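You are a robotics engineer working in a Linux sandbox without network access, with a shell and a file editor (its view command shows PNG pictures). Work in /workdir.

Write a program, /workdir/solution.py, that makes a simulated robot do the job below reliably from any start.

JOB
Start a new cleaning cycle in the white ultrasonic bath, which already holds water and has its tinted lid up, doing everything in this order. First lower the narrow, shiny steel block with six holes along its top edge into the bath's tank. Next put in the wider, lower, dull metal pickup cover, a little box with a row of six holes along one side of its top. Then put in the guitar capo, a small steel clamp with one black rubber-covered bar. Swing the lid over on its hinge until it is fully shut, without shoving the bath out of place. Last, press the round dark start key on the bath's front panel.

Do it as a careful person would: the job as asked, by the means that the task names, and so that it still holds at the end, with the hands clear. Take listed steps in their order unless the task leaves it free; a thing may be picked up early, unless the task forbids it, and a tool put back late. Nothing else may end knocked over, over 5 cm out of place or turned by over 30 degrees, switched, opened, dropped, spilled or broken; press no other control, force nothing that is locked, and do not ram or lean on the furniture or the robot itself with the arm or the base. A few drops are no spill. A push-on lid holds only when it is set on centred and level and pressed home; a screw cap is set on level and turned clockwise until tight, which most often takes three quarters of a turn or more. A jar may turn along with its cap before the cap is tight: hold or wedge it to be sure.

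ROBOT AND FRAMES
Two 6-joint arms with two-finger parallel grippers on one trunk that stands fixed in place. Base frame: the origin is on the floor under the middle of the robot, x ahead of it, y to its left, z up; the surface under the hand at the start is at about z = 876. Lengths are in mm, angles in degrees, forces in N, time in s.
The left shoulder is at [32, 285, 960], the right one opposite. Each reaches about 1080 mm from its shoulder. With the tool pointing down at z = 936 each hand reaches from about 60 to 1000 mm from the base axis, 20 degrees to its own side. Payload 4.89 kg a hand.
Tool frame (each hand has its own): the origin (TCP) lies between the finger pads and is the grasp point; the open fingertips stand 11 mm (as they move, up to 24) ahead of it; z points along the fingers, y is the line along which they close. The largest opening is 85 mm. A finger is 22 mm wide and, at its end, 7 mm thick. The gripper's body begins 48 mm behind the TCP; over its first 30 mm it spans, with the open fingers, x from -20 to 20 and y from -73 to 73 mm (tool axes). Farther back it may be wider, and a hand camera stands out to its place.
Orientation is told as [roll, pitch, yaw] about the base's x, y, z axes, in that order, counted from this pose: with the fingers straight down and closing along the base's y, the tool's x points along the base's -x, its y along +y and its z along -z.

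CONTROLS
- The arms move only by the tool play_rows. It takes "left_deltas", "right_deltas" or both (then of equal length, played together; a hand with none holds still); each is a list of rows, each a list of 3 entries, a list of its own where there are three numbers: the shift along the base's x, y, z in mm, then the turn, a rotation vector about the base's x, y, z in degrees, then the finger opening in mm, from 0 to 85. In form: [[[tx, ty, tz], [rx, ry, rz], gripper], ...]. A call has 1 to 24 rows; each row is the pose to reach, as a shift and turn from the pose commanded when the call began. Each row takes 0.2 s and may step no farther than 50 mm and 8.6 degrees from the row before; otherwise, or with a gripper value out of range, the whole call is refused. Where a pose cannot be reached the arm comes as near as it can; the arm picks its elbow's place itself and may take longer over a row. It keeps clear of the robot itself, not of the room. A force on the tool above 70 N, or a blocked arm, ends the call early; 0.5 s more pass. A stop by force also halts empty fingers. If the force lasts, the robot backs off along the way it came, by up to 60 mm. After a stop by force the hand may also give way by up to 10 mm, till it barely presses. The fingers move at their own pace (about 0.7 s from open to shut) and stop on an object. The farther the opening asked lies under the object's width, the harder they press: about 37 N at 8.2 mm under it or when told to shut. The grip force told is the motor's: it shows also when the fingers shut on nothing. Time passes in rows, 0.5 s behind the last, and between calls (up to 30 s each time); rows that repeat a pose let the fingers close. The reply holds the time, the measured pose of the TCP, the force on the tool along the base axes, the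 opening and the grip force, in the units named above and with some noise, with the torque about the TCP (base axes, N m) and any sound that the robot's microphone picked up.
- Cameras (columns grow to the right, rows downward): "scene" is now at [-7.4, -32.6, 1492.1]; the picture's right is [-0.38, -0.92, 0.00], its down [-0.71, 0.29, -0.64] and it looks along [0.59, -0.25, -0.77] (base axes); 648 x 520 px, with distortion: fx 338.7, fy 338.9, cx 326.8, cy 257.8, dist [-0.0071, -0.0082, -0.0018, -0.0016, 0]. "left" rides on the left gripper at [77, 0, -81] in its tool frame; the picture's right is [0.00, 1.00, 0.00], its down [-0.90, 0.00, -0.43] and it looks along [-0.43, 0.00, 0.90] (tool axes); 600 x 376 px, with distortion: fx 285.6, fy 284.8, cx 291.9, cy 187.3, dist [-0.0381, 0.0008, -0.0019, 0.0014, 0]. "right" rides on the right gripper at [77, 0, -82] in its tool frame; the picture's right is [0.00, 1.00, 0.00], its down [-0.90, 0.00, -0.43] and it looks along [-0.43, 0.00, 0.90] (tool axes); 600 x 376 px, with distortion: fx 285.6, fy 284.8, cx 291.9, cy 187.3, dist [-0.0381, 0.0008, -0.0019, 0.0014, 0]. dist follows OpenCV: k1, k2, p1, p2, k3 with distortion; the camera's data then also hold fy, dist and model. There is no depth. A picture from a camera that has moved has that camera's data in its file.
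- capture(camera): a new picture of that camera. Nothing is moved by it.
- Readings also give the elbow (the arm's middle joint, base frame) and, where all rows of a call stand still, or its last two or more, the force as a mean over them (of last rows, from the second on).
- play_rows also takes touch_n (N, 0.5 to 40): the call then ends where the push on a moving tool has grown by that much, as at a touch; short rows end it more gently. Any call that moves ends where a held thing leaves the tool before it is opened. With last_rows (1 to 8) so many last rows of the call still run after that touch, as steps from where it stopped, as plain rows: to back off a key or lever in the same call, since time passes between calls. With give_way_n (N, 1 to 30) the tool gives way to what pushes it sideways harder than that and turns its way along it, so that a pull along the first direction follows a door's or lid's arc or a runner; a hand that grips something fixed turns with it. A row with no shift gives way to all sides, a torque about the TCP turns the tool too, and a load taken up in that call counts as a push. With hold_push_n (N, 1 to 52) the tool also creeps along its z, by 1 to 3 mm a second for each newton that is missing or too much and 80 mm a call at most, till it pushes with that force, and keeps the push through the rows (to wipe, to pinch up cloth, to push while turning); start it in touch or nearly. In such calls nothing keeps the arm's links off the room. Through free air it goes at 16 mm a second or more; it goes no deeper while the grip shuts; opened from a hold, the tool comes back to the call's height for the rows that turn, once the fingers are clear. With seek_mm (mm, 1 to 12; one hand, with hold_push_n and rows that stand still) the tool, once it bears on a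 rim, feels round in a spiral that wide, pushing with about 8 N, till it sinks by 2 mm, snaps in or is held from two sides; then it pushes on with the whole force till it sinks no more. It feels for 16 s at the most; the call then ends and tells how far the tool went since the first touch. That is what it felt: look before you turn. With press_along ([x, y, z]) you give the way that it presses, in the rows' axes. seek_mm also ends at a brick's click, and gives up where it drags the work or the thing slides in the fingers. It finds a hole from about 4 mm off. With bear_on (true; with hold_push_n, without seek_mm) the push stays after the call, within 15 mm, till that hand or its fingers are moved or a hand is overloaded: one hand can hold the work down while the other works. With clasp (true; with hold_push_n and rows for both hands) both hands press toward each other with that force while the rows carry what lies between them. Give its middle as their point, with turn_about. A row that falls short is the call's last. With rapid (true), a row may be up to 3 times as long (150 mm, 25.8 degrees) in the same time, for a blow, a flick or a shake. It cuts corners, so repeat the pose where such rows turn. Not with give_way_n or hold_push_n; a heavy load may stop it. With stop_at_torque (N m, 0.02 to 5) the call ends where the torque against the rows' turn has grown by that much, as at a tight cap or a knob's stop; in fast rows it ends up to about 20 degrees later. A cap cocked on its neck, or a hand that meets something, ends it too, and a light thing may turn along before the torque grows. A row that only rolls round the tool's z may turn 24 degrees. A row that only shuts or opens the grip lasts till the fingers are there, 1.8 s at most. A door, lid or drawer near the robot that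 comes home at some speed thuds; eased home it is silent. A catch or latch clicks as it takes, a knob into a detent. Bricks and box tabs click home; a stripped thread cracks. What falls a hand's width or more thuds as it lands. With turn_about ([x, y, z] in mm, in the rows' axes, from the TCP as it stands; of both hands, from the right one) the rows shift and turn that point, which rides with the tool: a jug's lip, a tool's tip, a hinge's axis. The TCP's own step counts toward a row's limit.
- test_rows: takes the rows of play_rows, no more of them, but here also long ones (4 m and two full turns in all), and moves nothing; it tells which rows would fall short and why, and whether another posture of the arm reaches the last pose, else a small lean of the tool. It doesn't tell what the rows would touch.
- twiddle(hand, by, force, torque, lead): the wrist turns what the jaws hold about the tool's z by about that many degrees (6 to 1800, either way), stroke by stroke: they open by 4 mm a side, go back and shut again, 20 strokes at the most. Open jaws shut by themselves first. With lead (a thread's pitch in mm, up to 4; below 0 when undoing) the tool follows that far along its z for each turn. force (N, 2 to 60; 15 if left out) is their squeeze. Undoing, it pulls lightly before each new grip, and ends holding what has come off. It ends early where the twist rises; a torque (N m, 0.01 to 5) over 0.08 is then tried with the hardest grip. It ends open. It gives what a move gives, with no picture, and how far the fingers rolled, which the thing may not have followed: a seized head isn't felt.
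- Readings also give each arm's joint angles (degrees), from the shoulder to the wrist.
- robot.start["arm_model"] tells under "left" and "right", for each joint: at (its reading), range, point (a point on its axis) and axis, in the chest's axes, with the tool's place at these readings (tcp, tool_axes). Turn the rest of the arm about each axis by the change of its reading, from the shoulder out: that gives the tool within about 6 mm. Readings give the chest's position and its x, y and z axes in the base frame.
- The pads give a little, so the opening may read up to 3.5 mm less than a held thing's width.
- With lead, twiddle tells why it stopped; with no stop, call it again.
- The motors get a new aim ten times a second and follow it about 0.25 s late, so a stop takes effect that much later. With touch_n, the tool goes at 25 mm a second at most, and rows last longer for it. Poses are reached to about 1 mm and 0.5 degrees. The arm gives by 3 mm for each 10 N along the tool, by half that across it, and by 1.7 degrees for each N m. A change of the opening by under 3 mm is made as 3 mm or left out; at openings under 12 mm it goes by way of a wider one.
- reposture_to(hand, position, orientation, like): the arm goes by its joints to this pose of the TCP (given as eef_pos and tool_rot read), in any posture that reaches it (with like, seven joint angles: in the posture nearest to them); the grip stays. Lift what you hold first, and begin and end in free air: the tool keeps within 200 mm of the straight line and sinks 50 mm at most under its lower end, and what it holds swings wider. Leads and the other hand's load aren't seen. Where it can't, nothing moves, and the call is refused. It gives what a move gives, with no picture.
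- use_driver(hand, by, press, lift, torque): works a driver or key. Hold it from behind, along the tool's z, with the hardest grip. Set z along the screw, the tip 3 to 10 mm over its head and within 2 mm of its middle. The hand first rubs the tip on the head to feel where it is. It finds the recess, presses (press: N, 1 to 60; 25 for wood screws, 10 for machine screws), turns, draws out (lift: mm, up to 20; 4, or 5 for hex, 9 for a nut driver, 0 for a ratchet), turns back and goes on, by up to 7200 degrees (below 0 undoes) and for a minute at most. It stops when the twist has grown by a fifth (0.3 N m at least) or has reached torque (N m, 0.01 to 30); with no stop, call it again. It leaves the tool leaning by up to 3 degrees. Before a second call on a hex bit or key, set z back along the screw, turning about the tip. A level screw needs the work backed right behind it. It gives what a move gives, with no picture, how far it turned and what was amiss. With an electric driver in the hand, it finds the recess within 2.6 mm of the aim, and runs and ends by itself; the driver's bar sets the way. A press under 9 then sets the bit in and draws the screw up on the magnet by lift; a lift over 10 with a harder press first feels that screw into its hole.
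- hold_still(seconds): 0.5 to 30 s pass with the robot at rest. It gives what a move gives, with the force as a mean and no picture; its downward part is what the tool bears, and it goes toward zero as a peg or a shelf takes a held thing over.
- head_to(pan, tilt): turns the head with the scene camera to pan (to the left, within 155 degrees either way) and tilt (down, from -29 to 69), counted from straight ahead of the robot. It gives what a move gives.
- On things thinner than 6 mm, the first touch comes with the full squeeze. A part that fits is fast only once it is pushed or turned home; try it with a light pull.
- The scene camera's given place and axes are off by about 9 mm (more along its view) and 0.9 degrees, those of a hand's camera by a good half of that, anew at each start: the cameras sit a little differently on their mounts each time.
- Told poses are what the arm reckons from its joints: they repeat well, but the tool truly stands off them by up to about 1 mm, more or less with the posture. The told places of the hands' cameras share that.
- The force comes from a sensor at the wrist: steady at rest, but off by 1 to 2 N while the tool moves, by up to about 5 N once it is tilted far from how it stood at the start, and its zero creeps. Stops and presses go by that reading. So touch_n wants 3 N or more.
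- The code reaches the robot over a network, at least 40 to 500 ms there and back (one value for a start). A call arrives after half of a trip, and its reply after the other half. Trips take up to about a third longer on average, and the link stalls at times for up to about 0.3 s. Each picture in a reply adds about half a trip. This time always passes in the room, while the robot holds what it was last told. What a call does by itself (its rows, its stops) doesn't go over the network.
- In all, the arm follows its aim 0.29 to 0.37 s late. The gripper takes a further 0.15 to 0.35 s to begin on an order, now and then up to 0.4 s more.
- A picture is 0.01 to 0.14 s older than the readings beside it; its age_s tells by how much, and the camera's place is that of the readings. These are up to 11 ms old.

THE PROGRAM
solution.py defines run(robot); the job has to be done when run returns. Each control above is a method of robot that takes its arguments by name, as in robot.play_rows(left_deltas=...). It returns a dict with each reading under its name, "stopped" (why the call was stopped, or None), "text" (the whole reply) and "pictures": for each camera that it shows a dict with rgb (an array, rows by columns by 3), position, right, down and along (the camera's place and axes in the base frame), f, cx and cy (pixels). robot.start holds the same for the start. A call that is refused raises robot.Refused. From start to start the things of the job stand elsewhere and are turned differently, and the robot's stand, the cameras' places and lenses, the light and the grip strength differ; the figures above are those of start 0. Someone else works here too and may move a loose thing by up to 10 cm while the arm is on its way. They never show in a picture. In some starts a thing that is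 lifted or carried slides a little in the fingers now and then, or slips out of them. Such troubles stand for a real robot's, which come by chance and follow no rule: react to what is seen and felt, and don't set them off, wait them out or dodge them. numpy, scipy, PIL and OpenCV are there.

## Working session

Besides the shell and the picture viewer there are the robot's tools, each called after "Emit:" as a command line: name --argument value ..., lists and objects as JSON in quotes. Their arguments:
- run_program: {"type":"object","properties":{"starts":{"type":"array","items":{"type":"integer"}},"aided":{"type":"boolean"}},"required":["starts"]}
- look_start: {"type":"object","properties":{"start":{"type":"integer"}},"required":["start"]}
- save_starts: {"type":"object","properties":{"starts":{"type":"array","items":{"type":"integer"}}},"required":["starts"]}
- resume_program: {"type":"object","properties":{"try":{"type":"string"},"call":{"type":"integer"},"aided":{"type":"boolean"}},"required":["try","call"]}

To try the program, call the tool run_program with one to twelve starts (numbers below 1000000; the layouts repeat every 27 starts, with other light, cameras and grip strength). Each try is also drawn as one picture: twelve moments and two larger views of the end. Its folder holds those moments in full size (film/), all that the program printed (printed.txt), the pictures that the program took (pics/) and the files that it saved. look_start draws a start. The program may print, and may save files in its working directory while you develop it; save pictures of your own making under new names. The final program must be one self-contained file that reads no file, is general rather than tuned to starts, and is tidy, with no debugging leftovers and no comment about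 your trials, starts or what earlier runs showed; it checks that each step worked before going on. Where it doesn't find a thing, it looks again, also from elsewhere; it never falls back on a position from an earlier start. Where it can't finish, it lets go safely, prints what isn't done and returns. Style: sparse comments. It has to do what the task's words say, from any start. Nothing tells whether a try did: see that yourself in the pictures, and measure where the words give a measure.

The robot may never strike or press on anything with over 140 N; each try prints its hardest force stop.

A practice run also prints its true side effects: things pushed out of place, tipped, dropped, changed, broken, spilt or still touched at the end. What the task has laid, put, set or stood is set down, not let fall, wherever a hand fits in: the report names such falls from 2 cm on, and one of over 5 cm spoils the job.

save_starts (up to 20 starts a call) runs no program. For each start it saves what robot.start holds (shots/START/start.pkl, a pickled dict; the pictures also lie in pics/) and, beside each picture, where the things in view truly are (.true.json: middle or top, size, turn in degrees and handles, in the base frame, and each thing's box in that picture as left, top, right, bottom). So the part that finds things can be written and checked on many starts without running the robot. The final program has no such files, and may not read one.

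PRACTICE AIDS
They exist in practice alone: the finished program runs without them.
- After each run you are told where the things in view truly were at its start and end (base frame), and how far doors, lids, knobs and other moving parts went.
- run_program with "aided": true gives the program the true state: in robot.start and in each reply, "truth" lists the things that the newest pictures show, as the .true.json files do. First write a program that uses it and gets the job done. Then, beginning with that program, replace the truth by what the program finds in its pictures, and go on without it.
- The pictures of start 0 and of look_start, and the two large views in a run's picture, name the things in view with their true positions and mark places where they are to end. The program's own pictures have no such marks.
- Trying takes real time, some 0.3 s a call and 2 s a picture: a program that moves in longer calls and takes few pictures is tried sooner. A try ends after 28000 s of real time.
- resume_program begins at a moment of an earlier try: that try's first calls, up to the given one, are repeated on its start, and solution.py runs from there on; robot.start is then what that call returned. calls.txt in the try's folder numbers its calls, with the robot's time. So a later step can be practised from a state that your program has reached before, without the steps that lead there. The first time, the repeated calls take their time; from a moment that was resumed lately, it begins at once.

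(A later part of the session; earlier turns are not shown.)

View /workdir/v/m0.jpg

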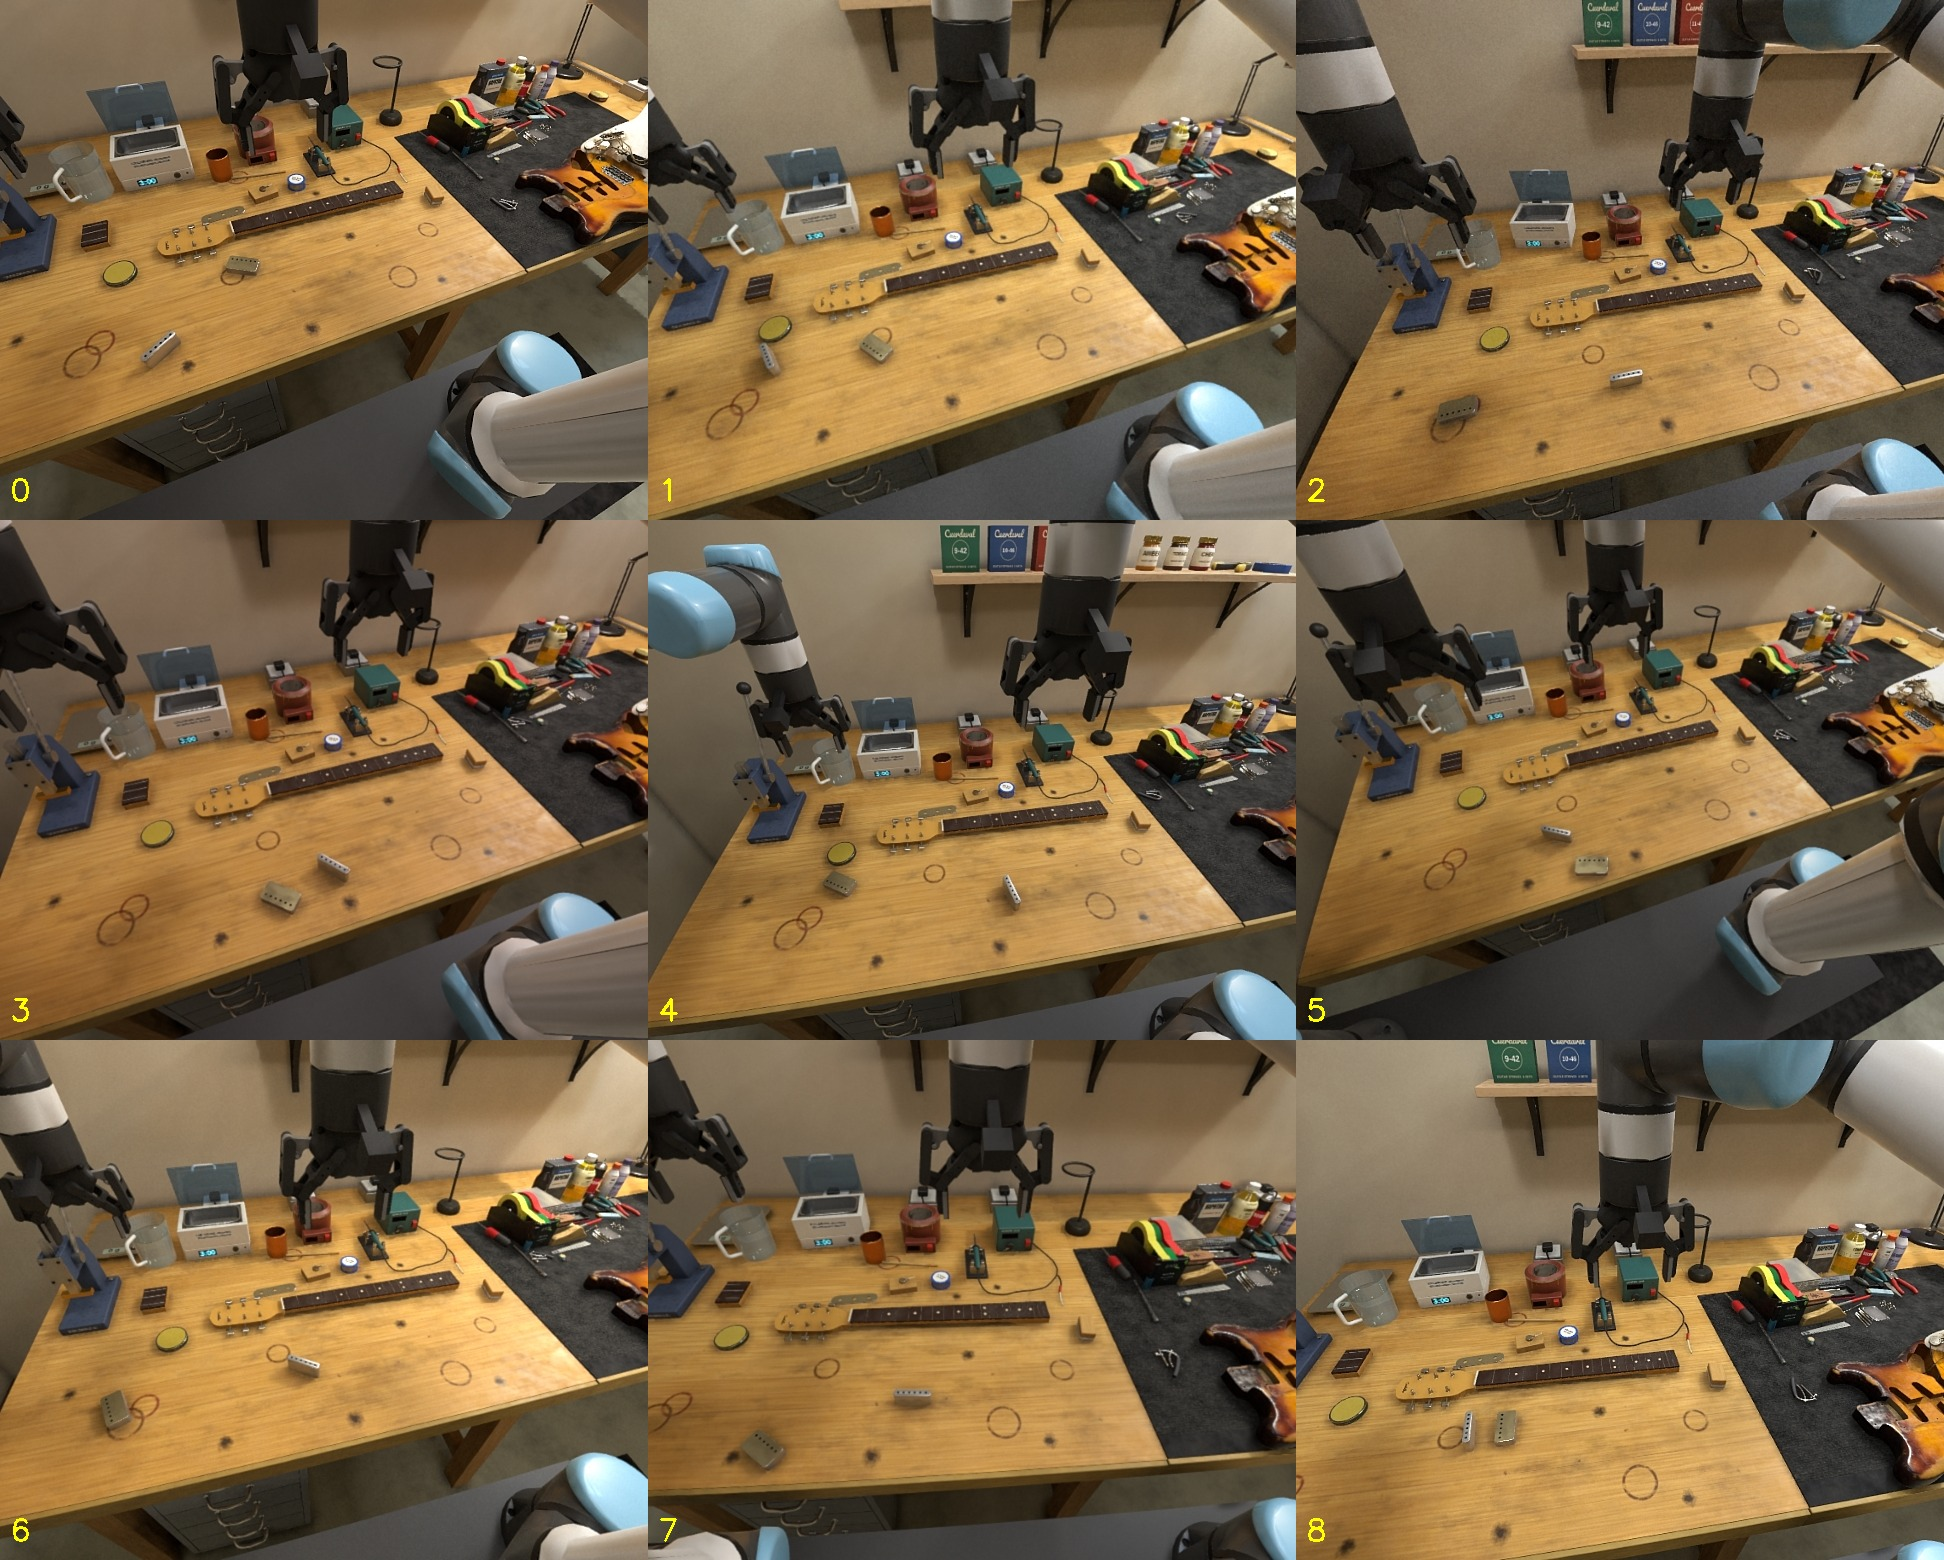

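```bash
cd /workdir; cat > dev/summ2.py <<'E'
import pickle,json,glob,sys
for s in map(int,sys.argv[1:]) if len(sys.argv)>1 else range(27):
    d=pickle.load(open(f'shots/{s}/start.pkl','rb'))
    T={}
    for c in ['scene','left','right']:
        for t in json.load(open(f'shots/{s}/pics/000_{c}.true.json'))['things']:
            T[t['name']]=t
    o=f'{s:3d} '
    for n in ['tremolo block','pickup cover','capo','ultrasonic bath']:
        t=T.get(n)
        o+= f"| {t['centre'][0]:4.0f} {t['centre'][1]:5.0f} {t['centre'][2]:3.0f} {t['yaw']:5.0f} " if t else '|  -  '
    print(o, T['bath lid']['now'], T['ultrasonic bath']['size'], d['pictures']['scene']['f'])
E
python3 dev/summ2.py
```

```text
  0 |  361   127 894   -58 |  513   -59 885  -120 |  472  -778 885    54 |  960    90 929   -90  75.0 [190.0, 135.0, 105.0] 338.7
  1 |  451   295 894    23 |  417    80 885    39 |  596  -909 885   -77 |  910   190 929   -90  75.0 [190.0, 135.0, 105.0] 320.8
  2 |  361   -90 894   -90 |  373   253 885    94 |  567  -721 885   173 |  966    65 929  -102  74.0 [190.0, 135.0, 105.0] 306.2
  3 |  331  -140 894    40 |  308   -28 885    48 |  624  -843 885   -90 |  910    90 929   -90  75.0 [190.0, 135.0, 105.0] 334.4
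  4 |  361  -147 894    11 |  449   237 885    58 |  617  -660 885    91 |  910   140 929   -90  75.0 [190.0, 135.0, 105.0] 302.2
  5 |  359     9 894  -122 |  263   -49 885  -108 |  480  -726 885  -120 |  910    90 929   -90  75.0 [190.0, 135.0, 105.0] 289.5
  6 |  439   -76 894  -125 |  428   289 885    21 |  674  -843 885   -90 |  960    90 929   -90  75.0 [190.0, 135.0, 105.0] 345.3
  7 |  361    82 894    86 |  278   336 885  -125 |  419  -472 885  -172 |  954   353 929   -84  74.8 [190.0, 135.0, 105.0] 344.5
  8 |  447   230 894     5 |  451   161 885     1 |  453  -485 885    21 |  969   373 929   -85  74.8 [190.0, 135.0, 105.0] 349.7
  9 |  335   191 894  -166 |  447   -60 885   -92 |  462  -706 885    58 |  910   140 929   -90  75.0 [190.0, 135.0, 105.0] 350.8
 10 |  355    12 894  -123 |  419   223 885   -66 |  624  -843 885   -90 |  910    90 929   -90  75.0 [190.0, 135.0, 105.0] 336.5
 11 |  427  -255 894   -78 |  345   144 885    -6 |  517  -772 885   103 |  960    40 929   -90  75.0 [190.0, 135.0, 105.0] 302.4
 12 |  287   -61 894  -102 |  375   272 885   -37 |  672  -677 885    91 |  960   140 929   -90  75.0 [190.0, 135.0, 105.0] 295.4
 13 |  430  -119 894  -147 |  486    34 885    86 |  497  -809 885  -169 |  960    40 929   -90  75.0 [190.0, 135.0, 105.0] 348.3
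 14 |  336   -79 894   162 |  264   278 885  -114 |  624  -843 885   -90 |  910    90 929   -90  75.0 [190.0, 135.0, 105.0] 317.6
 15 |  301   -56 894   104 |  410   332 885   -43 |  534  -720 885   172 |  947    78 929   -92  74.8 [190.0, 135.0, 105.0] 276.7
 16 |  400   134 894   140 |  317   -30 885    81 |  555  -653 885  -175 |  910   140 929   -90  75.0 [190.0, 135.0, 105.0] 283.1
 17 |  281   -77 894   138 |  371   139 885    70 |  507  -749 885   170 |  910    40 929   -90  75.0 [190.0, 135.0, 105.0] 288.8
 18 |  278    31 894   121 |  365  -196 885    50 |  496  -747 885  -161 |  910    40 929   -90  75.0 [190.0, 135.0, 105.0] 306.8
 19 |  335    20 894    82 |  338  -111 885   168 |  624  -943 885   -90 |  910   -10 929   -90  75.0 [190.0, 135.0, 105.0] 332.0
 20 |  330   133 894   -97 |  439   -62 885    70 |  624  -793 885   -90 |  910   140 929   -90  75.0 [190.0, 135.0, 105.0] 325.6
 21 |  433    63 894    24 |  373   -93 885   144 |  534  -721 885   -64 |  960    90 929   -90  75.0 [190.0, 135.0, 105.0] 332.6
 22 |  235   366 894   111 |  293   178 885  -179 |  401  -499 885   -34 |  910   390 929   -90  75.0 [190.0, 135.0, 105.0] 325.3
 23 |  262    12 894   111 |  469    11 885    46 |  624  -780 885    99 |  910    40 929   -90  75.0 [190.0, 135.0, 105.0] 281.0
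 24 |  359  -204 894   -85 |  262    16 885   156 |  624  -893 885   -90 |  910    40 929   -90  75.0 [190.0, 135.0, 105.0] 353.2
 25 |  275    15 894   -25 |  467   -30 885  -103 |  671  -695 885   173 |  910    90 929   -90  75.0 [190.0, 135.0, 105.0] 279.8
 26 |  314  -103 894   103 |  446   243 885   135 |  517  -684 885     4 |  910   140 929   -90  75.0 [190.0, 135.0, 105.0] 295.0
```

View /workdir/v/m2.jpg

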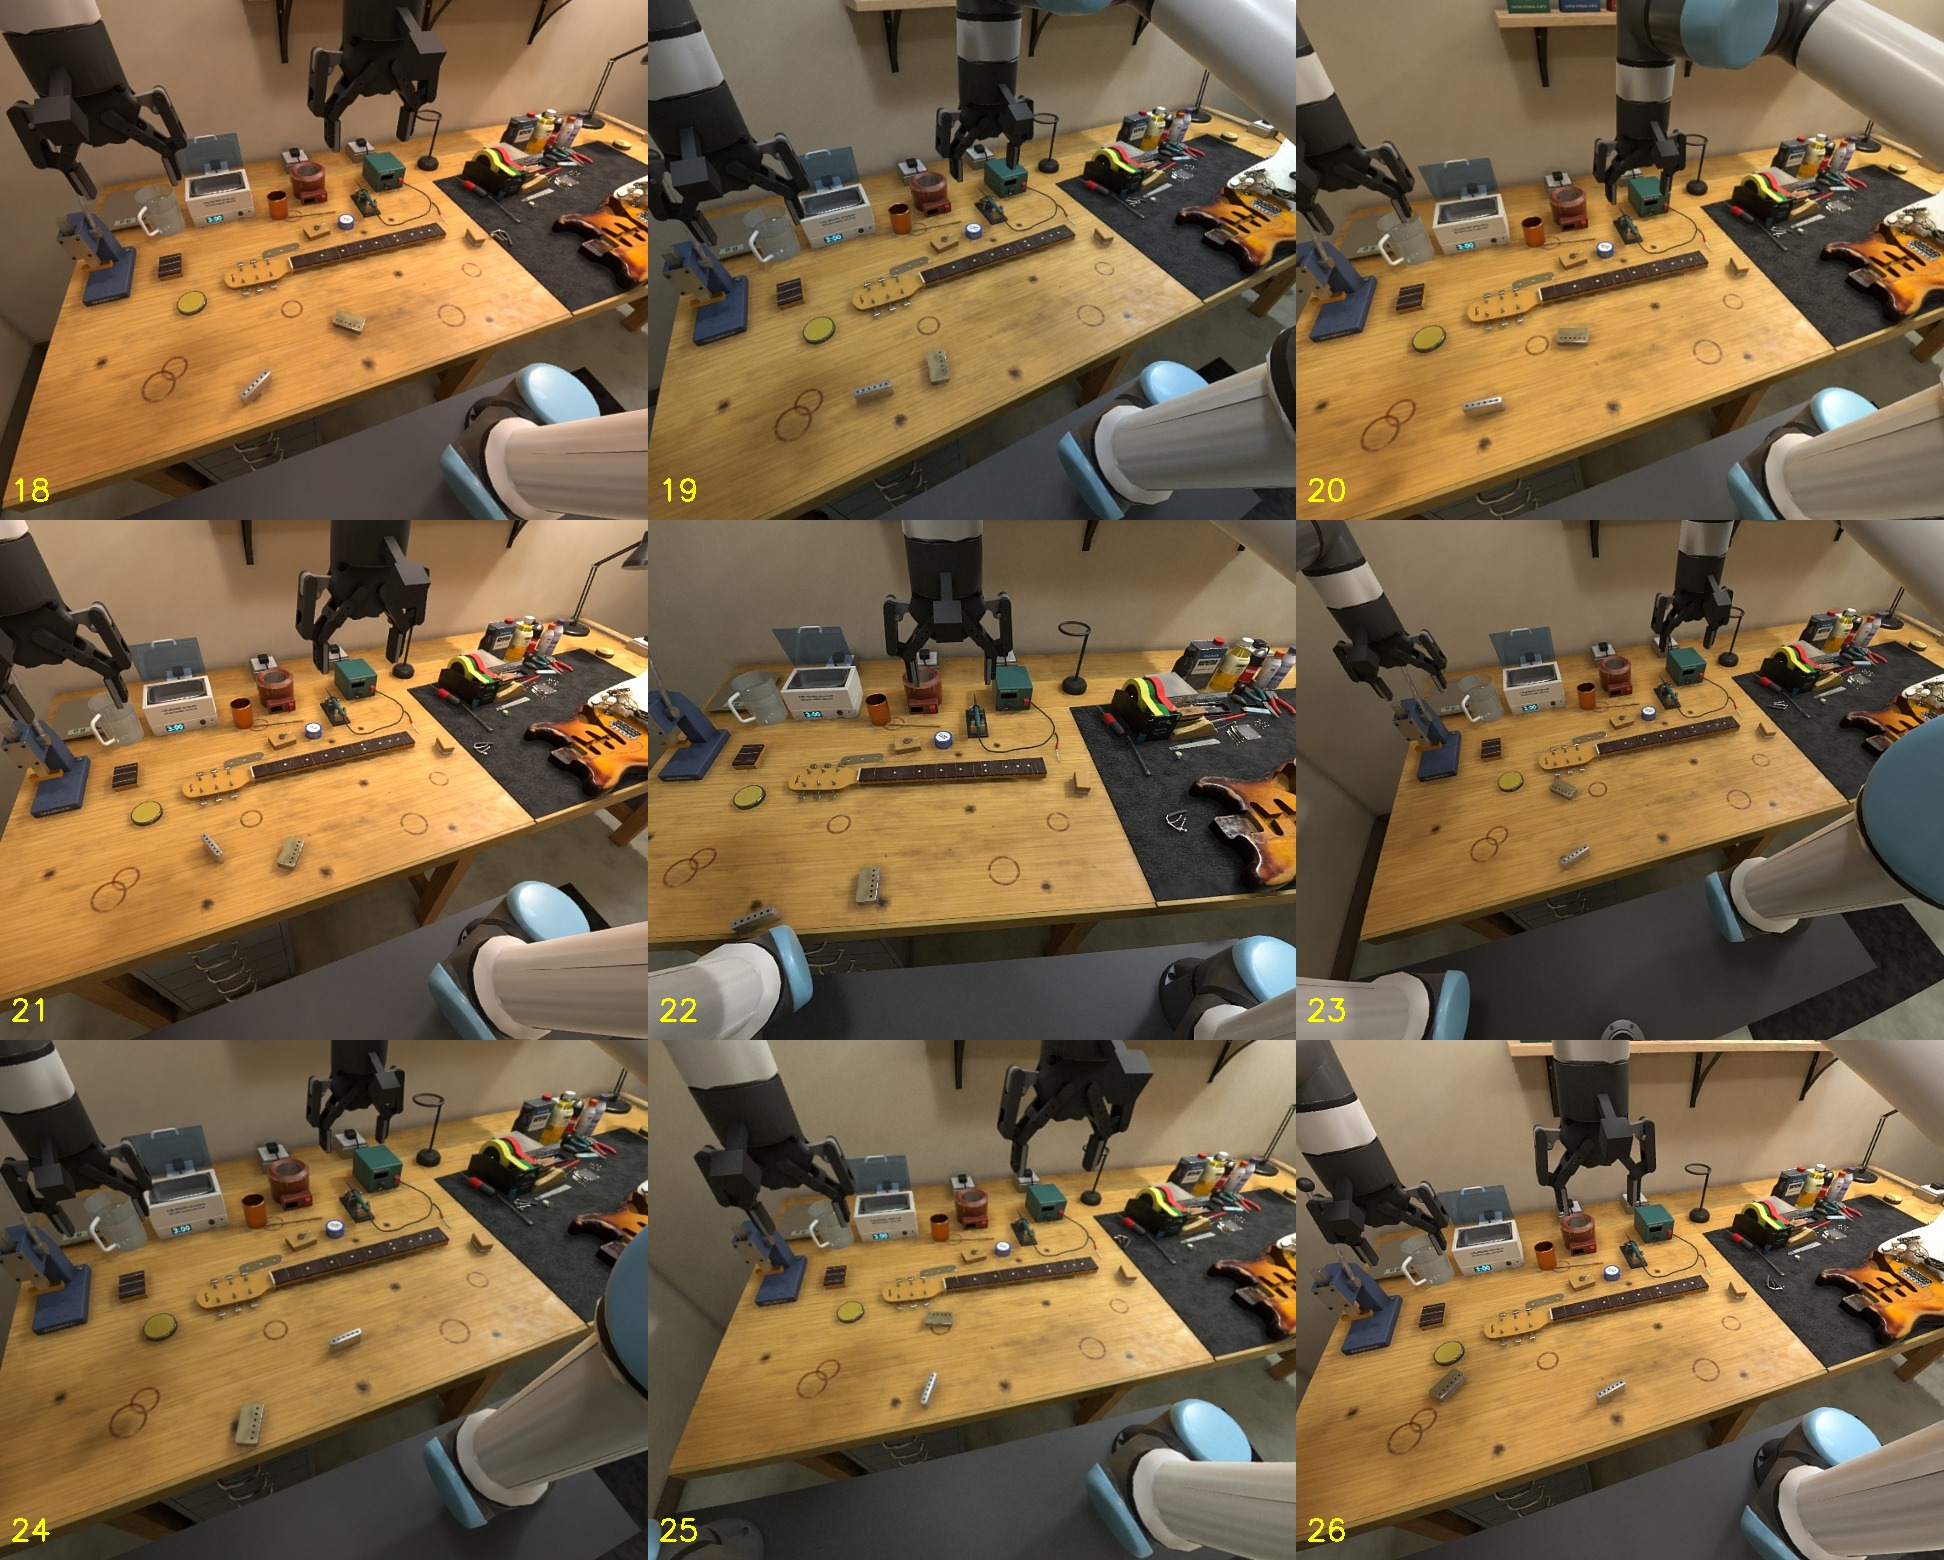

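```bash
cd /workdir; python3 -c "
import cv2,numpy as np
a=cv2.imread('shots/8/pics/000_scene.png')[150:340,70:240]
b=cv2.imread('shots/8/pics/000_scene.png')[250:440,420:590]
cv2.imwrite('v/z.png',cv2.resize(np.hstack([a,b]),None,fx=4,fy=4,interpolation=cv2.INTER_CUBIC))"
```

```text
(no output)
```

View /workdir/v/z.png

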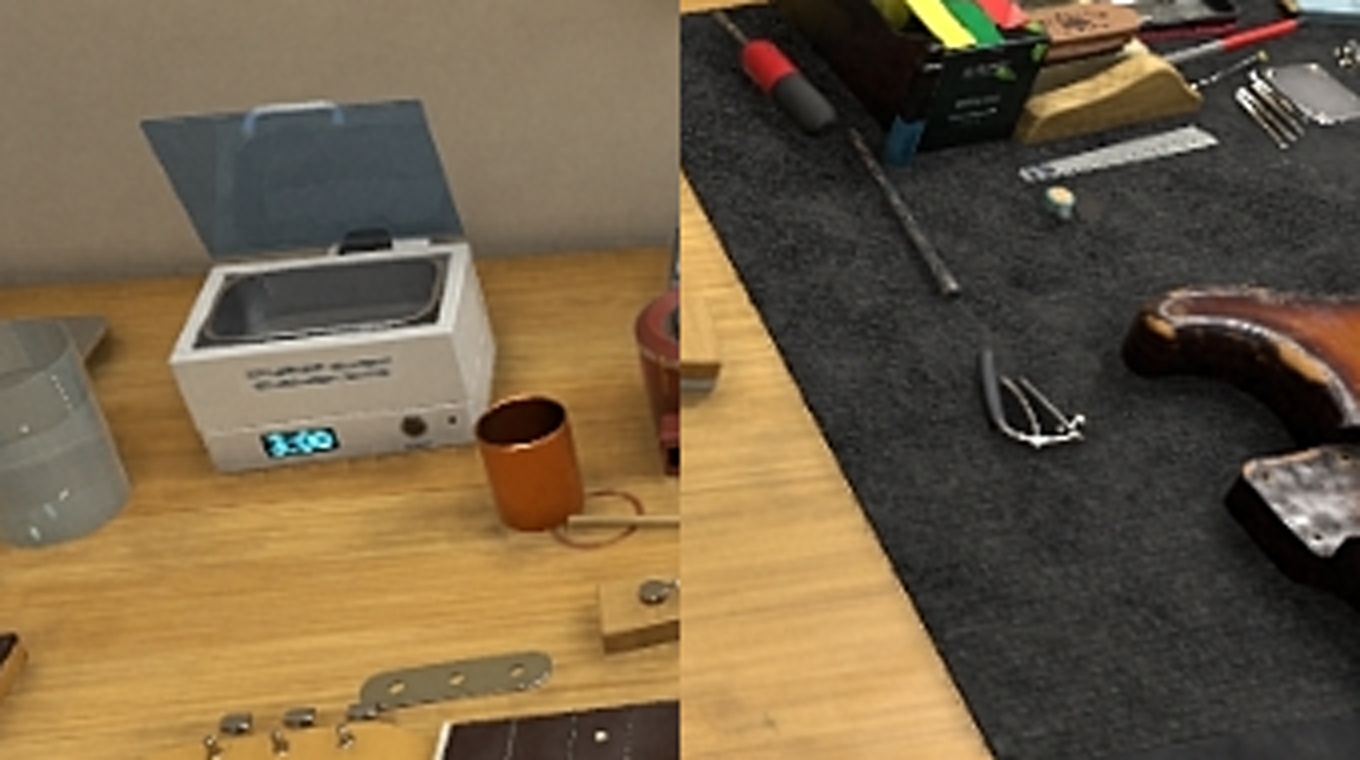

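```bash
cd /workdir; cat > dev/kin.py <<'E'
import numpy as np, pickle
from scipy.spatial.transform import Rotation as Rot
R0=np.diag([-1.,1,-1])
def rot(v): return Rot.from_rotvec(np.radians(v)).as_matrix()
def ori(r,p,y): return Rot.from_euler('xyz',[r,p,y],degrees=True).as_matrix()@R0
class Arm:
    def __init__(s,start,side):
        m=start['arm_model'][side]; s.c=np.array(start['chest position'])
        s.idx=[0,1,3,4,5,6]
        s.at=np.array(m['at'])[s.idx]; s.rng=np.array(m['range'])[s.idx]
        s.pt=np.array(m['point'])[s.idx]+s.c; s.ax=np.array(m['axis'])[s.idx]; s.ax/=np.linalg.norm(s.ax,axis=1)[:,None]
        s.tcp=np.array(m['tcp'])+s.c; s.R=np.array(m['tool_axes']).T
    def fk(s,q):
        R=np.eye(3);t=np.zeros(3);P=[];A=[]
        for i in range(6):
            P.append(R@s.pt[i]+t);A.append(R@s.ax[i])
            r=rot(s.ax[i]*(q[i]-s.at[i]))
            t=R@(s.pt[i]-r@s.pt[i])+t;R=R@r
        return R@s.tcp+t,R@s.R,np.array(P),np.array(A)
    def ik(s,p,R,q=None,n=200):
        q=np.array(s.at if q is None else q,float)
        for _ in range(n):
            t,Rc,P,A=s.fk(q)
            e=np.r_[p-t,300*Rot.from_matrix(R@Rc.T).as_rotvec()]
            if np.linalg.norm(e)<.05:break
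            J=np.vstack([np.cross(A,t-P).T,300*A.T])
            d=np.degrees(J.T@np.linalg.solve(J@J.T+100*np.eye(6),e))
            q=np.clip(q+d*min(1,10/np.abs(d).max()),s.rng[:,0],s.rng[:,1])
        return q,np.linalg.norm(e)
if __name__=='__main__':
    d=pickle.load(open('shots/0/start.pkl','rb'))
    a=Arm(d,'left')
    np.set_printoptions(precision=0,suppress=True,linewidth=200)
    for b in [(960,40),(966,65),(960,90),(910,-10),(969,373),(910,190)]:
      for z in (935,1050):
        for lean in (10,15,20,25,30):
            q,e=a.ik(np.array([b[0],b[1],z]),ori(0,-lean,0))
            P=a.fk(q)[2]
            print(b,z,lean,q,round(e,1),P[2],P[3],P[4])
E
python3 dev/kin.py
```

```text
(960, 40) 935 10 [16. 87.  2. 72. 93. 15.] 273.0 [467. 299. 986.] [844. 194. 995.] [810.  72. 995.]
(960, 40) 935 15 [16. 83.  2. 85. 94. 15.] 159.2 [ 463.  297. 1013.] [ 839.  190. 1048.] [ 804.   68. 1048.]
(960, 40) 935 20 [ 16.  74.   9. 102.  96.  15.] 0.0 [ 450.  298. 1078.] [ 823.  189. 1129.] [ 787.   67. 1129.]
(960, 40) 935 25 [ 17.  67.  25. 116.  97.  15.] 0.0 [ 432.  301. 1128.] [ 807.  188. 1114.] [ 770.   66. 1114.]
(960, 40) 935 30 [ 17.  64.  34. 127.  98.  15.] 0.0 [ 422.  301. 1150.] [ 793.  187. 1096.] [ 755.   66. 1096.]
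(960, 40) 1050 10 [ 16.  23. 132. -66.  93.  15.] 894.3 [ 218.  368. 1351.] [374. 324. 994.] [340. 202. 994.]
(960, 40) 1050 15 [16. 82.  2. 64. 94. 15.] 344.6 [ 463.  298. 1018.] [ 838.  191. 1058.] [ 803.   69. 1058.]
(960, 40) 1050 20 [16. 79.  2. 78. 95. 15.] 233.1 [ 458.  296. 1043.] [ 829.  188. 1106.] [ 794.   66. 1106.]
(960, 40) 1050 25 [17. 75.  2. 91. 97. 15.] 112.7 [ 451.  295. 1071.] [ 816.  186. 1161.] [ 780.   64. 1161.]
(960, 40) 1050 30 [ 17.  64.  16. 109.  98.  15.] 0.0 [ 423.  301. 1146.] [ 793.  187. 1211.] [ 755.   66. 1211.]
(966, 65) 935 10 [14. 86.  2. 74. 92. 14.] 250.5 [469. 311. 992.] [ 850.  216. 1007.] [ 819.   93. 1007.]
(966, 65) 935 15 [14. 82.  2. 87. 94. 14.] 128.7 [ 466.  309. 1022.] [ 843.  212. 1066.] [ 811.   89. 1066.]
(966, 65) 935 20 [ 15.  71.  15. 105.  95.  14.] 0.0 [ 446.  311. 1100.] [ 824.  212. 1129.] [ 792.   89. 1129.]
(966, 65) 935 25 [ 15.  65.  28. 118.  96.  14.] 0.0 [ 431.  313. 1138.] [ 809.  211. 1113.] [ 776.   89. 1113.]
(966, 65) 935 30 [ 15.  62.  37. 128.  98.  13.] 0.0 [ 421.  313. 1157.] [ 794.  211. 1096.] [ 761.   88. 1096.]
(966, 65) 1050 10 [ 14.  23. 133. -66.  92.  14.] 893.0 [ 217.  374. 1353.] [373. 335. 995.] [343. 212. 995.]
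(966, 65) 1050 15 [14. 81.  2. 66. 93. 14.] 321.4 [ 465.  310. 1024.] [ 843.  214. 1070.] [ 811.   90. 1070.]
(966, 65) 1050 20 [15. 78.  2. 80. 95. 14.] 208.3 [ 460.  308. 1050.] [ 833.  211. 1120.] [ 801.   88. 1120.]
(966, 65) 1050 25 [15. 73.  2. 93. 96. 14.] 71.8 [ 451.  308. 1084.] [ 817.  210. 1185.] [ 784.   87. 1185.]
(966, 65) 1050 30 [ 15.  62.  21. 112.  98.  13.] 0.0 [ 420.  314. 1160.] [ 794.  211. 1211.] [ 761.   88. 1211.]
(960, 90) 935 10 [13. 82.  2. 79. 92. 12.] 165.5 [ 470.  321. 1017.] [ 850.  236. 1055.] [ 823.  112. 1055.]
(960, 90) 935 15 [13. 72.  9. 97. 93. 13.] 0.0 [ 453.  322. 1088.] [ 832.  236. 1143.] [ 803.  112. 1143.]
(960, 90) 935 20 [ 13.  65.  27. 111.  94.  12.] 0.0 [ 433.  325. 1140.] [ 815.  235. 1129.] [ 786.  112. 1129.]
(960, 90) 935 25 [ 14.  61.  36. 122.  96.  12.] 0.0 [ 421.  326. 1164.] [ 799.  235. 1113.] [ 769.  111. 1113.]
(960, 90) 935 30 [ 14.  59.  43. 131.  97.  12.] 0.0 [ 413.  326. 1178.] [ 785.  234. 1096.] [ 754.  111. 1096.]
(960, 90) 1050 10 [12. 83.  2. 54. 92. 12.] 384.4 [ 470.  322. 1012.] [ 852.  237. 1045.] [ 824.  113. 1045.]
(960, 90) 1050 15 [13. 78.  2. 71. 93. 12.] 245.0 [ 464.  321. 1046.] [ 841.  235. 1111.] [ 813.  111. 1111.]
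(960, 90) 1050 20 [13. 74.  2. 85. 94. 12.] 114.3 [ 456.  320. 1079.] [ 826.  233. 1175.] [ 797.  110. 1175.]
(960, 90) 1050 25 [ 14.  62.  17. 104.  96.  12.] 0.0 [ 424.  325. 1158.] [ 799.  235. 1228.] [ 769.  111. 1228.]
(960, 90) 1050 30 [ 14.  57.  30. 116.  97.  12.] 0.0 [ 405.  328. 1191.] [ 785.  234. 1211.] [ 754.  111. 1211.]
(910, -10) 935 10 [20. 81.  2. 80. 93. 19.] 139.3 [ 453.  273. 1025.] [ 820.  143. 1071.] [ 778.   23. 1071.]
(910, -10) 935 15 [20. 70. 14. 98. 95. 19.] 0.0 [ 434.  276. 1103.] [ 800.  143. 1144.] [ 756.   23. 1144.]
(910, -10) 935 20 [ 21.  64.  28. 111.  97.  19.] 0.0 [ 416.  279. 1145.] [ 783.  142. 1130.] [ 739.   23. 1130.]
(910, -10) 935 25 [ 21.  61.  37. 121.  99.  19.] 0.0 [ 405.  281. 1166.] [ 768.  142. 1114.] [ 722.   23. 1114.]
(910, -10) 935 30 [ 21.  59.  43. 130. 101.  19.] 0.0 [ 397.  281. 1179.] [ 753.  141. 1097.] [ 707.   22. 1097.]
(910, -10) 1050 10 [19. 82.  2. 55. 93. 19.] 359.7 [ 455.  273. 1018.] [ 822.  143. 1058.] [ 780.   24. 1058.]
(910, -10) 1050 15 [20. 78.  2. 72. 95. 19.] 230.3 [ 448.  272. 1050.] [ 811.  140. 1120.] [ 767.   21. 1120.]
(910, -10) 1050 20 [20. 73.  2. 85. 97. 19.] 100.2 [ 439.  271. 1084.] [ 794.  139. 1184.] [ 749.   20. 1184.]
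(910, -10) 1050 25 [ 21.  62.  18. 104.  99.  19.] 0.0 [ 407.  280. 1161.] [ 768.  141. 1229.] [ 722.   23. 1229.]
(910, -10) 1050 30 [ 21.  57.  30. 115. 101.  19.] 0.0 [ 389.  283. 1192.] [ 753.  140. 1212.] [ 707.   22. 1212.]
(969, 373) 935 10 [ -6.  60.  33. 102.  89.  -6.] 0.0 [ 427.  450. 1173.] [ 816.  490. 1156.] [ 829.  363. 1156.]
(969, 373) 935 15 [ -6.  56.  42. 113.  88.  -6.] 0.0 [ 411.  449. 1198.] [ 797.  489. 1143.] [ 810.  363. 1143.]
(969, 373) 935 20 [ -6.  53.  50. 123.  88.  -6.] 0.0 [ 399.  449. 1215.] [ 779.  489. 1128.] [ 793.  363. 1128.]
(969, 373) 935 25 [ -6.  51.  56. 132.  87.  -6.] 0.0 [ 390.  449. 1226.] [ 763.  490. 1112.] [ 777.  363. 1112.]
(969, 373) 935 30 [ -6.  50.  61. 141.  87.  -6.] 0.0 [ 384.  449. 1234.] [ 748.  490. 1095.] [ 762.  363. 1095.]
(969, 373) 1050 10 [-6. 69.  2. 76. 89. -6.] 51.8 [ 456.  453. 1112.] [ 825.  491. 1238.] [ 838.  364. 1238.]
(969, 373) 1050 15 [-6. 56. 25. 96. 88. -6.] 0.0 [ 412.  450. 1196.] [ 797.  489. 1258.] [ 810.  363. 1258.]
(969, 373) 1050 20 [ -6.  51.  36. 107.  88.  -6.] 0.0 [ 390.  448. 1227.] [ 779.  489. 1243.] [ 793.  363. 1243.]
(969, 373) 1050 25 [ -6.  48.  45. 118.  87.  -6.] 0.0 [ 374.  447. 1246.] [ 763.  490. 1227.] [ 777.  363. 1227.]
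(969, 373) 1050 30 [ -6.  45.  52. 127.  87.  -6.] 0.0 [ 361.  447. 1259.] [ 748.  490. 1210.] [ 762.  363. 1210.]
(910, 190) 935 10 [  7.  54.  44. 108.  91.   7.] 0.0 [ 400.  373. 1211.] [ 785.  328. 1156.] [ 770.  202. 1156.]
(910, 190) 935 15 [  7.  51.  52. 117.  92.   7.] 0.0 [ 387.  374. 1228.] [ 767.  328. 1143.] [ 751.  202. 1143.]
(910, 190) 935 20 [  7.  49.  58. 126.  92.   7.] 0.0 [ 377.  374. 1240.] [ 750.  328. 1128.] [ 734.  202. 1128.]
(910, 190) 935 25 [  7.  47.  63. 135.  93.   7.] 0.0 [ 369.  374. 1248.] [ 734.  328. 1112.] [ 718.  202. 1112.]
(910, 190) 935 30 [  7.  46.  68. 144.  94.   6.] 0.0 [ 364.  373. 1254.] [ 719.  327. 1095.] [ 703.  201. 1095.]
(910, 190) 1050 10 [ 7. 54. 27. 91. 91.  7.] 0.0 [ 400.  373. 1210.] [ 785.  328. 1271.] [ 770.  202. 1271.]
(910, 190) 1050 15 [  7.  49.  38. 102.  92.   7.] 0.0 [ 378.  375. 1239.] [ 767.  328. 1258.] [ 751.  202. 1258.]
(910, 190) 1050 20 [  7.  46.  46. 112.  92.   7.] 0.0 [ 361.  376. 1257.] [ 750.  328. 1243.] [ 734.  202. 1243.]
(910, 190) 1050 25 [  7.  43.  53. 121.  93.   7.] 0.0 [ 347.  377. 1270.] [ 734.  328. 1227.] [ 718.  202. 1227.]
(910, 190) 1050 30 [  7.  41.  59. 130.  94.   6.] 0.0 [ 337.  377. 1280.] [ 719.  327. 1210.] [ 703.  201. 1210.]
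```

```bash
cd /workdir; cat > dev/base.py <<'E'
import pickle
import numpy as np
from scipy.spatial.transform import Rotation as Rot
R0=np.diag([-1.,1,-1])
def rot(v): return Rot.from_rotvec(np.radians(v)).as_matrix()
def ori(r,p,y): return Rot.from_euler('xyz',[r,p,y],degrees=True).as_matrix()@R0
def rv(R): return np.degrees(Rot.from_matrix(R).as_rotvec())
class B:
    def __init__(s,robot):
        s.r=robot; s.last=robot.start; s.log=[]
        s.p={h:np.array(robot.start[h+'_eef_pos']) for h in('left','right')}
        s.R={h:ori(*robot.start[h+'_tool_rot']) for h in('left','right')}
        s.g={h:85. for h in('left','right')}
    def move(s,h,p=None,R=None,g=None,step=40,**kw):
        p=s.p[h] if p is None else np.array(p,float); R=s.R[h] if R is None else R
        if g is not None: s.g[h]=g
        d=p-s.p[h]; w=rv(R@s.R[h].T)
        n=int(max(1,np.ceil(np.linalg.norm(d)/step),np.ceil(np.linalg.norm(w)/8)))
        done=0
        while done<n:
            k=min(24,n-done)
            rows=[[list(d*(i+1)/n),list(w*(i+1)/n),s.g[h]] for i in range(k)]
            r=s.r.play_rows(**{h+'_deltas':rows},**kw); done+=k; s.last=r
            if r['stopped']: break
        s.p[h]=np.array(r[h+'_eef_pos']); s.R[h]=ori(*r[h+'_tool_rot'])
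        print(h,'->',np.round(p),r[h+'_eef_pos'],r[h+'_tool_rot'],r[h+'_wrist_force'],r[h+'_grip_width'],r['stopped'],list(r.get('pictures',{})))
        return r
    def snap(s,cam,tag):
        r=s.r.capture(camera=cam)
        s.log.append((tag,cam,r,{h:(s.p[h],s.R[h]) for h in s.p}))
        return r
    def save(s):
        pickle.dump(s.log,open('log.pkl','wb'))
E
cat dev/base.py > solution.py; cat >> solution.py <<'E'
def run(robot):
    b=B(robot)
    T={t['name']:t for t in robot.start['truth']}
    c=np.array(T['ultrasonic bath']['centre'])
    r=b.move('right',[380,-450,1250])
    print(r['text']); print(r.keys())
    r=b.move('left',[c[0]-250,c[1],1150],ori(0,-20,0))
    r=b.snap('left','bath0'); print(r['text']); print(r.keys())
    b.snap('scene','s0')
    b.move('left',[c[0]-60,c[1],1100],ori(0,-15,0)); b.snap('left','bath1')
    b.move('left',[c[0]-10,c[1],1040],ori(0,-20,0)); b.snap('left','bath2')
    b.snap('scene','s1')
    b.move('left',[c[0]-130,c[1],1050],ori(0,-45,0)); b.snap('left','bath3')
    b.move('left',[c[0]-150,c[1],980],ori(0,-50,0)); b.snap('left','bath4')
    b.move('left',[c[0]-120,c[1]-80,1080],ori(0,-35,30)); b.snap('left','bath5')
    b.move('left',[c[0]-120,c[1]+60,1080],ori(0,-35,-30)); b.snap('left','bath6')
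    b.move('left',[500,c[1],1150],ori(0,0,0))
    for n in ['tremolo block','pickup cover']:
        o=np.array(T[n]['centre'])
        b.move('left',[o[0],o[1],1000],ori(0,0,0)); b.snap('left',n)
        b.move('left',[o[0]+50,o[1],980],ori(0,20,0)); b.snap('left',n)
    o=np.array(T['capo']['centre'])
    b.move('right',[o[0],o[1],1100],ori(0,0,0)); b.snap('right','capo')
    b.move('right',[o[0],o[1],960],ori(0,0,0)); b.snap('right','capo')
    b.move('right',[o[0]+70,o[1],930],ori(0,20,0)); b.snap('right','capo')
    b.move('right',[o[0],o[1],1200],ori(0,0,0))
    b.move('left',[450,100,1100],ori(0,0,0))
    b.move('right',[450,-150,1150],ori(65,0,0)@rot([0,0,0]))
    b.move('right',[450,-150,1150],ori(0,-65,90))
    b.snap('right','grip85')
    b.move('left',g=14); b.snap('right','grip14')
    b.move('left',R=ori(0,0,90)); b.snap('right','grip14')
    b.move('left',g=45); b.snap('right','grip45')
    b.move('left',g=85); b.snap('right','grip85')
    b.save()
E
```

```text
(no output)
```

Emit:
run_program --starts '[1]' --aided true

```text
start 1: the program ran to its end; ended at 61 s after 45 calls; force stops 0; side effects: none; picture: runs/003_start1/film.png
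truly, at the start (base frame, mm): tremolo block middle [451.0, 295.0, 894.0], turned 23.0 degrees; ultrasonic bath middle [910.0, 190.0, 929.0], turned -90.0 degrees; pickup cover middle [417.0, 80.0, 885.0], turned 39.0 degrees; capo middle [596.0, -909.0, 885.0], turned -77.0 degrees; bath lid middle [962.0, 190.0, 1052.0], turned to 75.0 degrees (shut 0.0, open 100.0); start key middle [842.0, 140.0, 902.0], slid to -0.0 (shut 0.0, open 2.0); press lever middle [734.0, 468.0, 1142.0], turned to -0.0 degrees (shut 0.0, open 110.0); oiling tin middle [540.0, 300.0, 882.0], turned -90.0 degrees; fourth tuning key middle [527.0, 170.0, 886.0], turned to -0.0 degrees (shut 0.0, open 360.0); press ram middle [670.0, 500.0, 1012.0], slid to 0.0 (shut 0.0, open 24.0); fifth tuning key middle [527.0, 134.0, 886.0], turned to -0.0 degrees (shut 0.0, open 360.0); third tuning key middle [633.0, 170.0, 886.0], turned to 0.0 degrees (shut 0.0, open 360.0); sixth tuning key middle [527.0, 98.0, 886.0], turned to -0.0 degrees (shut 0.0, open 360.0); fret middle [680.0, 350.0, 900.0], slid to 0.0 (shut 0.0, open 2.0); second tuning key middle [633.0, 134.0, 886.0], turned to 0.0 degrees (shut 0.0, open 360.0); fretting test block middle [680.0, 350.0, 888.0], turned -90.0 degrees
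truly, at the end (base frame, mm): tremolo block middle [451.0, 295.0, 894.0], turned 23.0 degrees; ultrasonic bath middle [910.0, 190.0, 929.0], turned -90.0 degrees; pickup cover middle [417.0, 80.0, 885.0], turned 39.0 degrees; capo middle [596.0, -909.0, 885.0], turned -77.0 degrees; bath lid middle [962.0, 190.0, 1052.0], turned to 75.0 degrees (shut 0.0, open 100.0); start key middle [842.0, 140.0, 902.0], slid to -0.0 (shut 0.0, open 2.0); sixth tuning key middle [527.0, 98.0, 886.0], turned to -0.0 degrees (shut 0.0, open 360.0); fifth tuning key middle [527.0, 134.0, 886.0], turned to -0.0 degrees (shut 0.0, open 360.0); fourth tuning key middle [527.0, 170.0, 886.0], turned to -0.0 degrees (shut 0.0, open 360.0); first tuning key middle [633.0, 98.0, 886.0], turned to 0.0 degrees (shut 0.0, open 360.0); second tuning key middle [633.0, 134.0, 886.0], turned to 0.0 degrees (shut 0.0, open 360.0); third tuning key middle [633.0, 170.0, 886.0], turned to 0.0 degrees (shut 0.0, open 360.0); guitar neck middle [580.0, -107.0, 891.0], turned 90.0 degrees; oiling tin middle [540.0, 300.0, 882.0], turned -90.0 degrees; control plate middle [660.0, 50.0, 877.0], turned -86.0 degrees; solder spool middle [703.0, -178.0, 890.0], turned -130.0 degrees
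truly, parts that move: bath lid turns from 0 (shut) to 100 (open) degrees: 75 at the start, 75 to 75 on the way, 75 at the end; start key slides from 0 (shut) to 2 (open) mm: -0 at the start, -0 to -0 on the way, -0 at the end; press lever turns from 0 (shut) to 110 (open) degrees: -0 at the start, -0 to -0 on the way, -0 at the end; fourth tuning key turns from 0 (shut) to 360 (open) degrees: -0 at the start, -0 to -0 on the way, -0 at the end; press ram slides from 0 (shut) to 24 (open) mm: 0 at the start, 0 to 0 on the way, 0 at the end; fifth tuning key turns from 0 (shut) to 360 (open) degrees: -0 at the start, -0 to -0 on the way, -0 at the end; third tuning key turns from 0 (shut) to 360 (open) degrees: 0 at the start, 0 to 0 on the way, 0 at the end; sixth tuning key turns from 0 (shut) to 360 (open) degrees: -0 at the start, -0 to -0 on the way, -0 at the end
t_joint angles', 'right_elbow', "right joints allow a turn about the tool's z of", 'chest position', 'chest axes', 'head pan, tilt', 'truth', 'pictures'])
left -> [ 660.  190. 1150.] [660.4, 189.7, 1150.0] [0.0, -19.7, 0.2] [-0.2, -0.4, 0.8] 85.3 None []
taken
dict_keys(['stopped', 'text', 'taken', 'truth', 'pictures'])
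left -> [ 850.  190. 1100.] [849.3, 190.5, 1100.7] [0.1, -15.2, -0.4] [0.1, 0.1, 0.2] 85.3 None []
left -> [ 900.  190. 1040.] [900.0, 190.3, 1039.9] [-0.1, -19.9, 0.3] [-0.4, -0.4, 0.0] 85.3 None []
left -> [ 780.  190. 1050.] [781.2, 189.2, 1049.5] [-0.1, -45.2, 0.1] [-0.2, -0.4, 0.5] 85.3 None []
left -> [760. 190. 980.] [760.1, 190.4, 980.1] [0.2, -50.2, -0.2] [-0.4, -0.4, 0.6] 85.3 None []
left -> [ 790.  110. 1080.] [790.1, 109.9, 1079.4] [0.1, -34.8, 29.8] [-0.5, 0.0, 0.0] 85.3 None []
left -> [ 790.  250. 1080.] [788.7, 249.9, 1079.9] [-0.3, -35.3, -29.6] [0.7, -0.5, 0.0] 85.3 None []
left -> [ 500.  190. 1150.] [501.1, 190.0, 1150.2] [-0.1, 0.1, -0.1] [-0.2, -0.5, 0.1] 85.3 None []
left -> [ 451.  295. 1000.] [450.1, 295.0, 1000.0] [-0.1, 0.3, -0.1] [0.0, -0.4, 1.2] 85.3 None []
left -> [501. 295. 980.] [500.8, 295.4, 980.7] [0.5, 19.9, 0.0] [-1.1, 0.4, 0.3] 85.3 None []
left -> [ 417.   80. 1000.] [417.7, 80.0, 999.5] [-0.4, 0.2, 0.2] [-0.1, -0.2, 0.6] 85.3 None []
left -> [467.  80. 980.] [466.7, 80.4, 980.4] [0.1, 19.8, -0.1] [-1.1, 0.0, 0.1] 85.3 None []
right -> [ 596. -909. 1100.] [596.6, -908.9, 1100.9] [-0.1, 0.0, -0.1] [0.7, -0.2, 0.8] 85.3 None []
right -> [ 596. -909.  960.] [595.3, -908.9, 959.3] [-0.3, 0.0, -0.1] [0.7, 0.9, 1.3] 85.3 None []
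right -> [ 666. -909.  930.] [666.9, -908.8, 931.0] [0.0, 20.1, 0.2] [-1.4, 0.3, 1.7] 85.3 None []
right -> [ 596. -909. 1200.] [595.8, -909.5, 1198.7] [0.2, -0.1, 0.0] [0.3, 0.0, 0.2] 85.3 None []
left -> [ 450.  100. 1100.] [450.5, 99.8, 1099.6] [-0.1, -0.1, 0.0] [0.1, -0.4, -0.3] 85.3 None []
right -> [ 450. -150. 1150.] [449.1, -149.4, 1150.7] [64.8, 0.1, 0.1] [1.5, -1.7, 1.3] 85.3 None []
right -> [ 450. -150. 1150.] [450.7, -149.9, 1149.8] [-0.2, -64.9, 90.6] [1.6, -1.0, 1.3] 85.3 None []
left -> [ 450.  100. 1100.] [450.2, 100.3, 1099.3] [-0.1, 0.0, 0.0] [-0.3, 0.2, 0.2] 14.0 None []
left -> [ 450.  100. 1099.] [450.1, 100.2, 1099.3] [0.1, 0.0, 90.1] [0.0, -0.3, 0.0] 14.0 None []
left -> [ 450.  100. 1099.] [450.1, 100.2, 1099.3] [0.1, 0.1, 90.0] [0.1, -0.3, 0.6] 45.1 None []
left -> [ 450.  100. 1099.] [450.1, 100.2, 1099.3] [0.1, 0.1, 90.0] [-0.1, -0.1, -0.1] 85.3 None []
```

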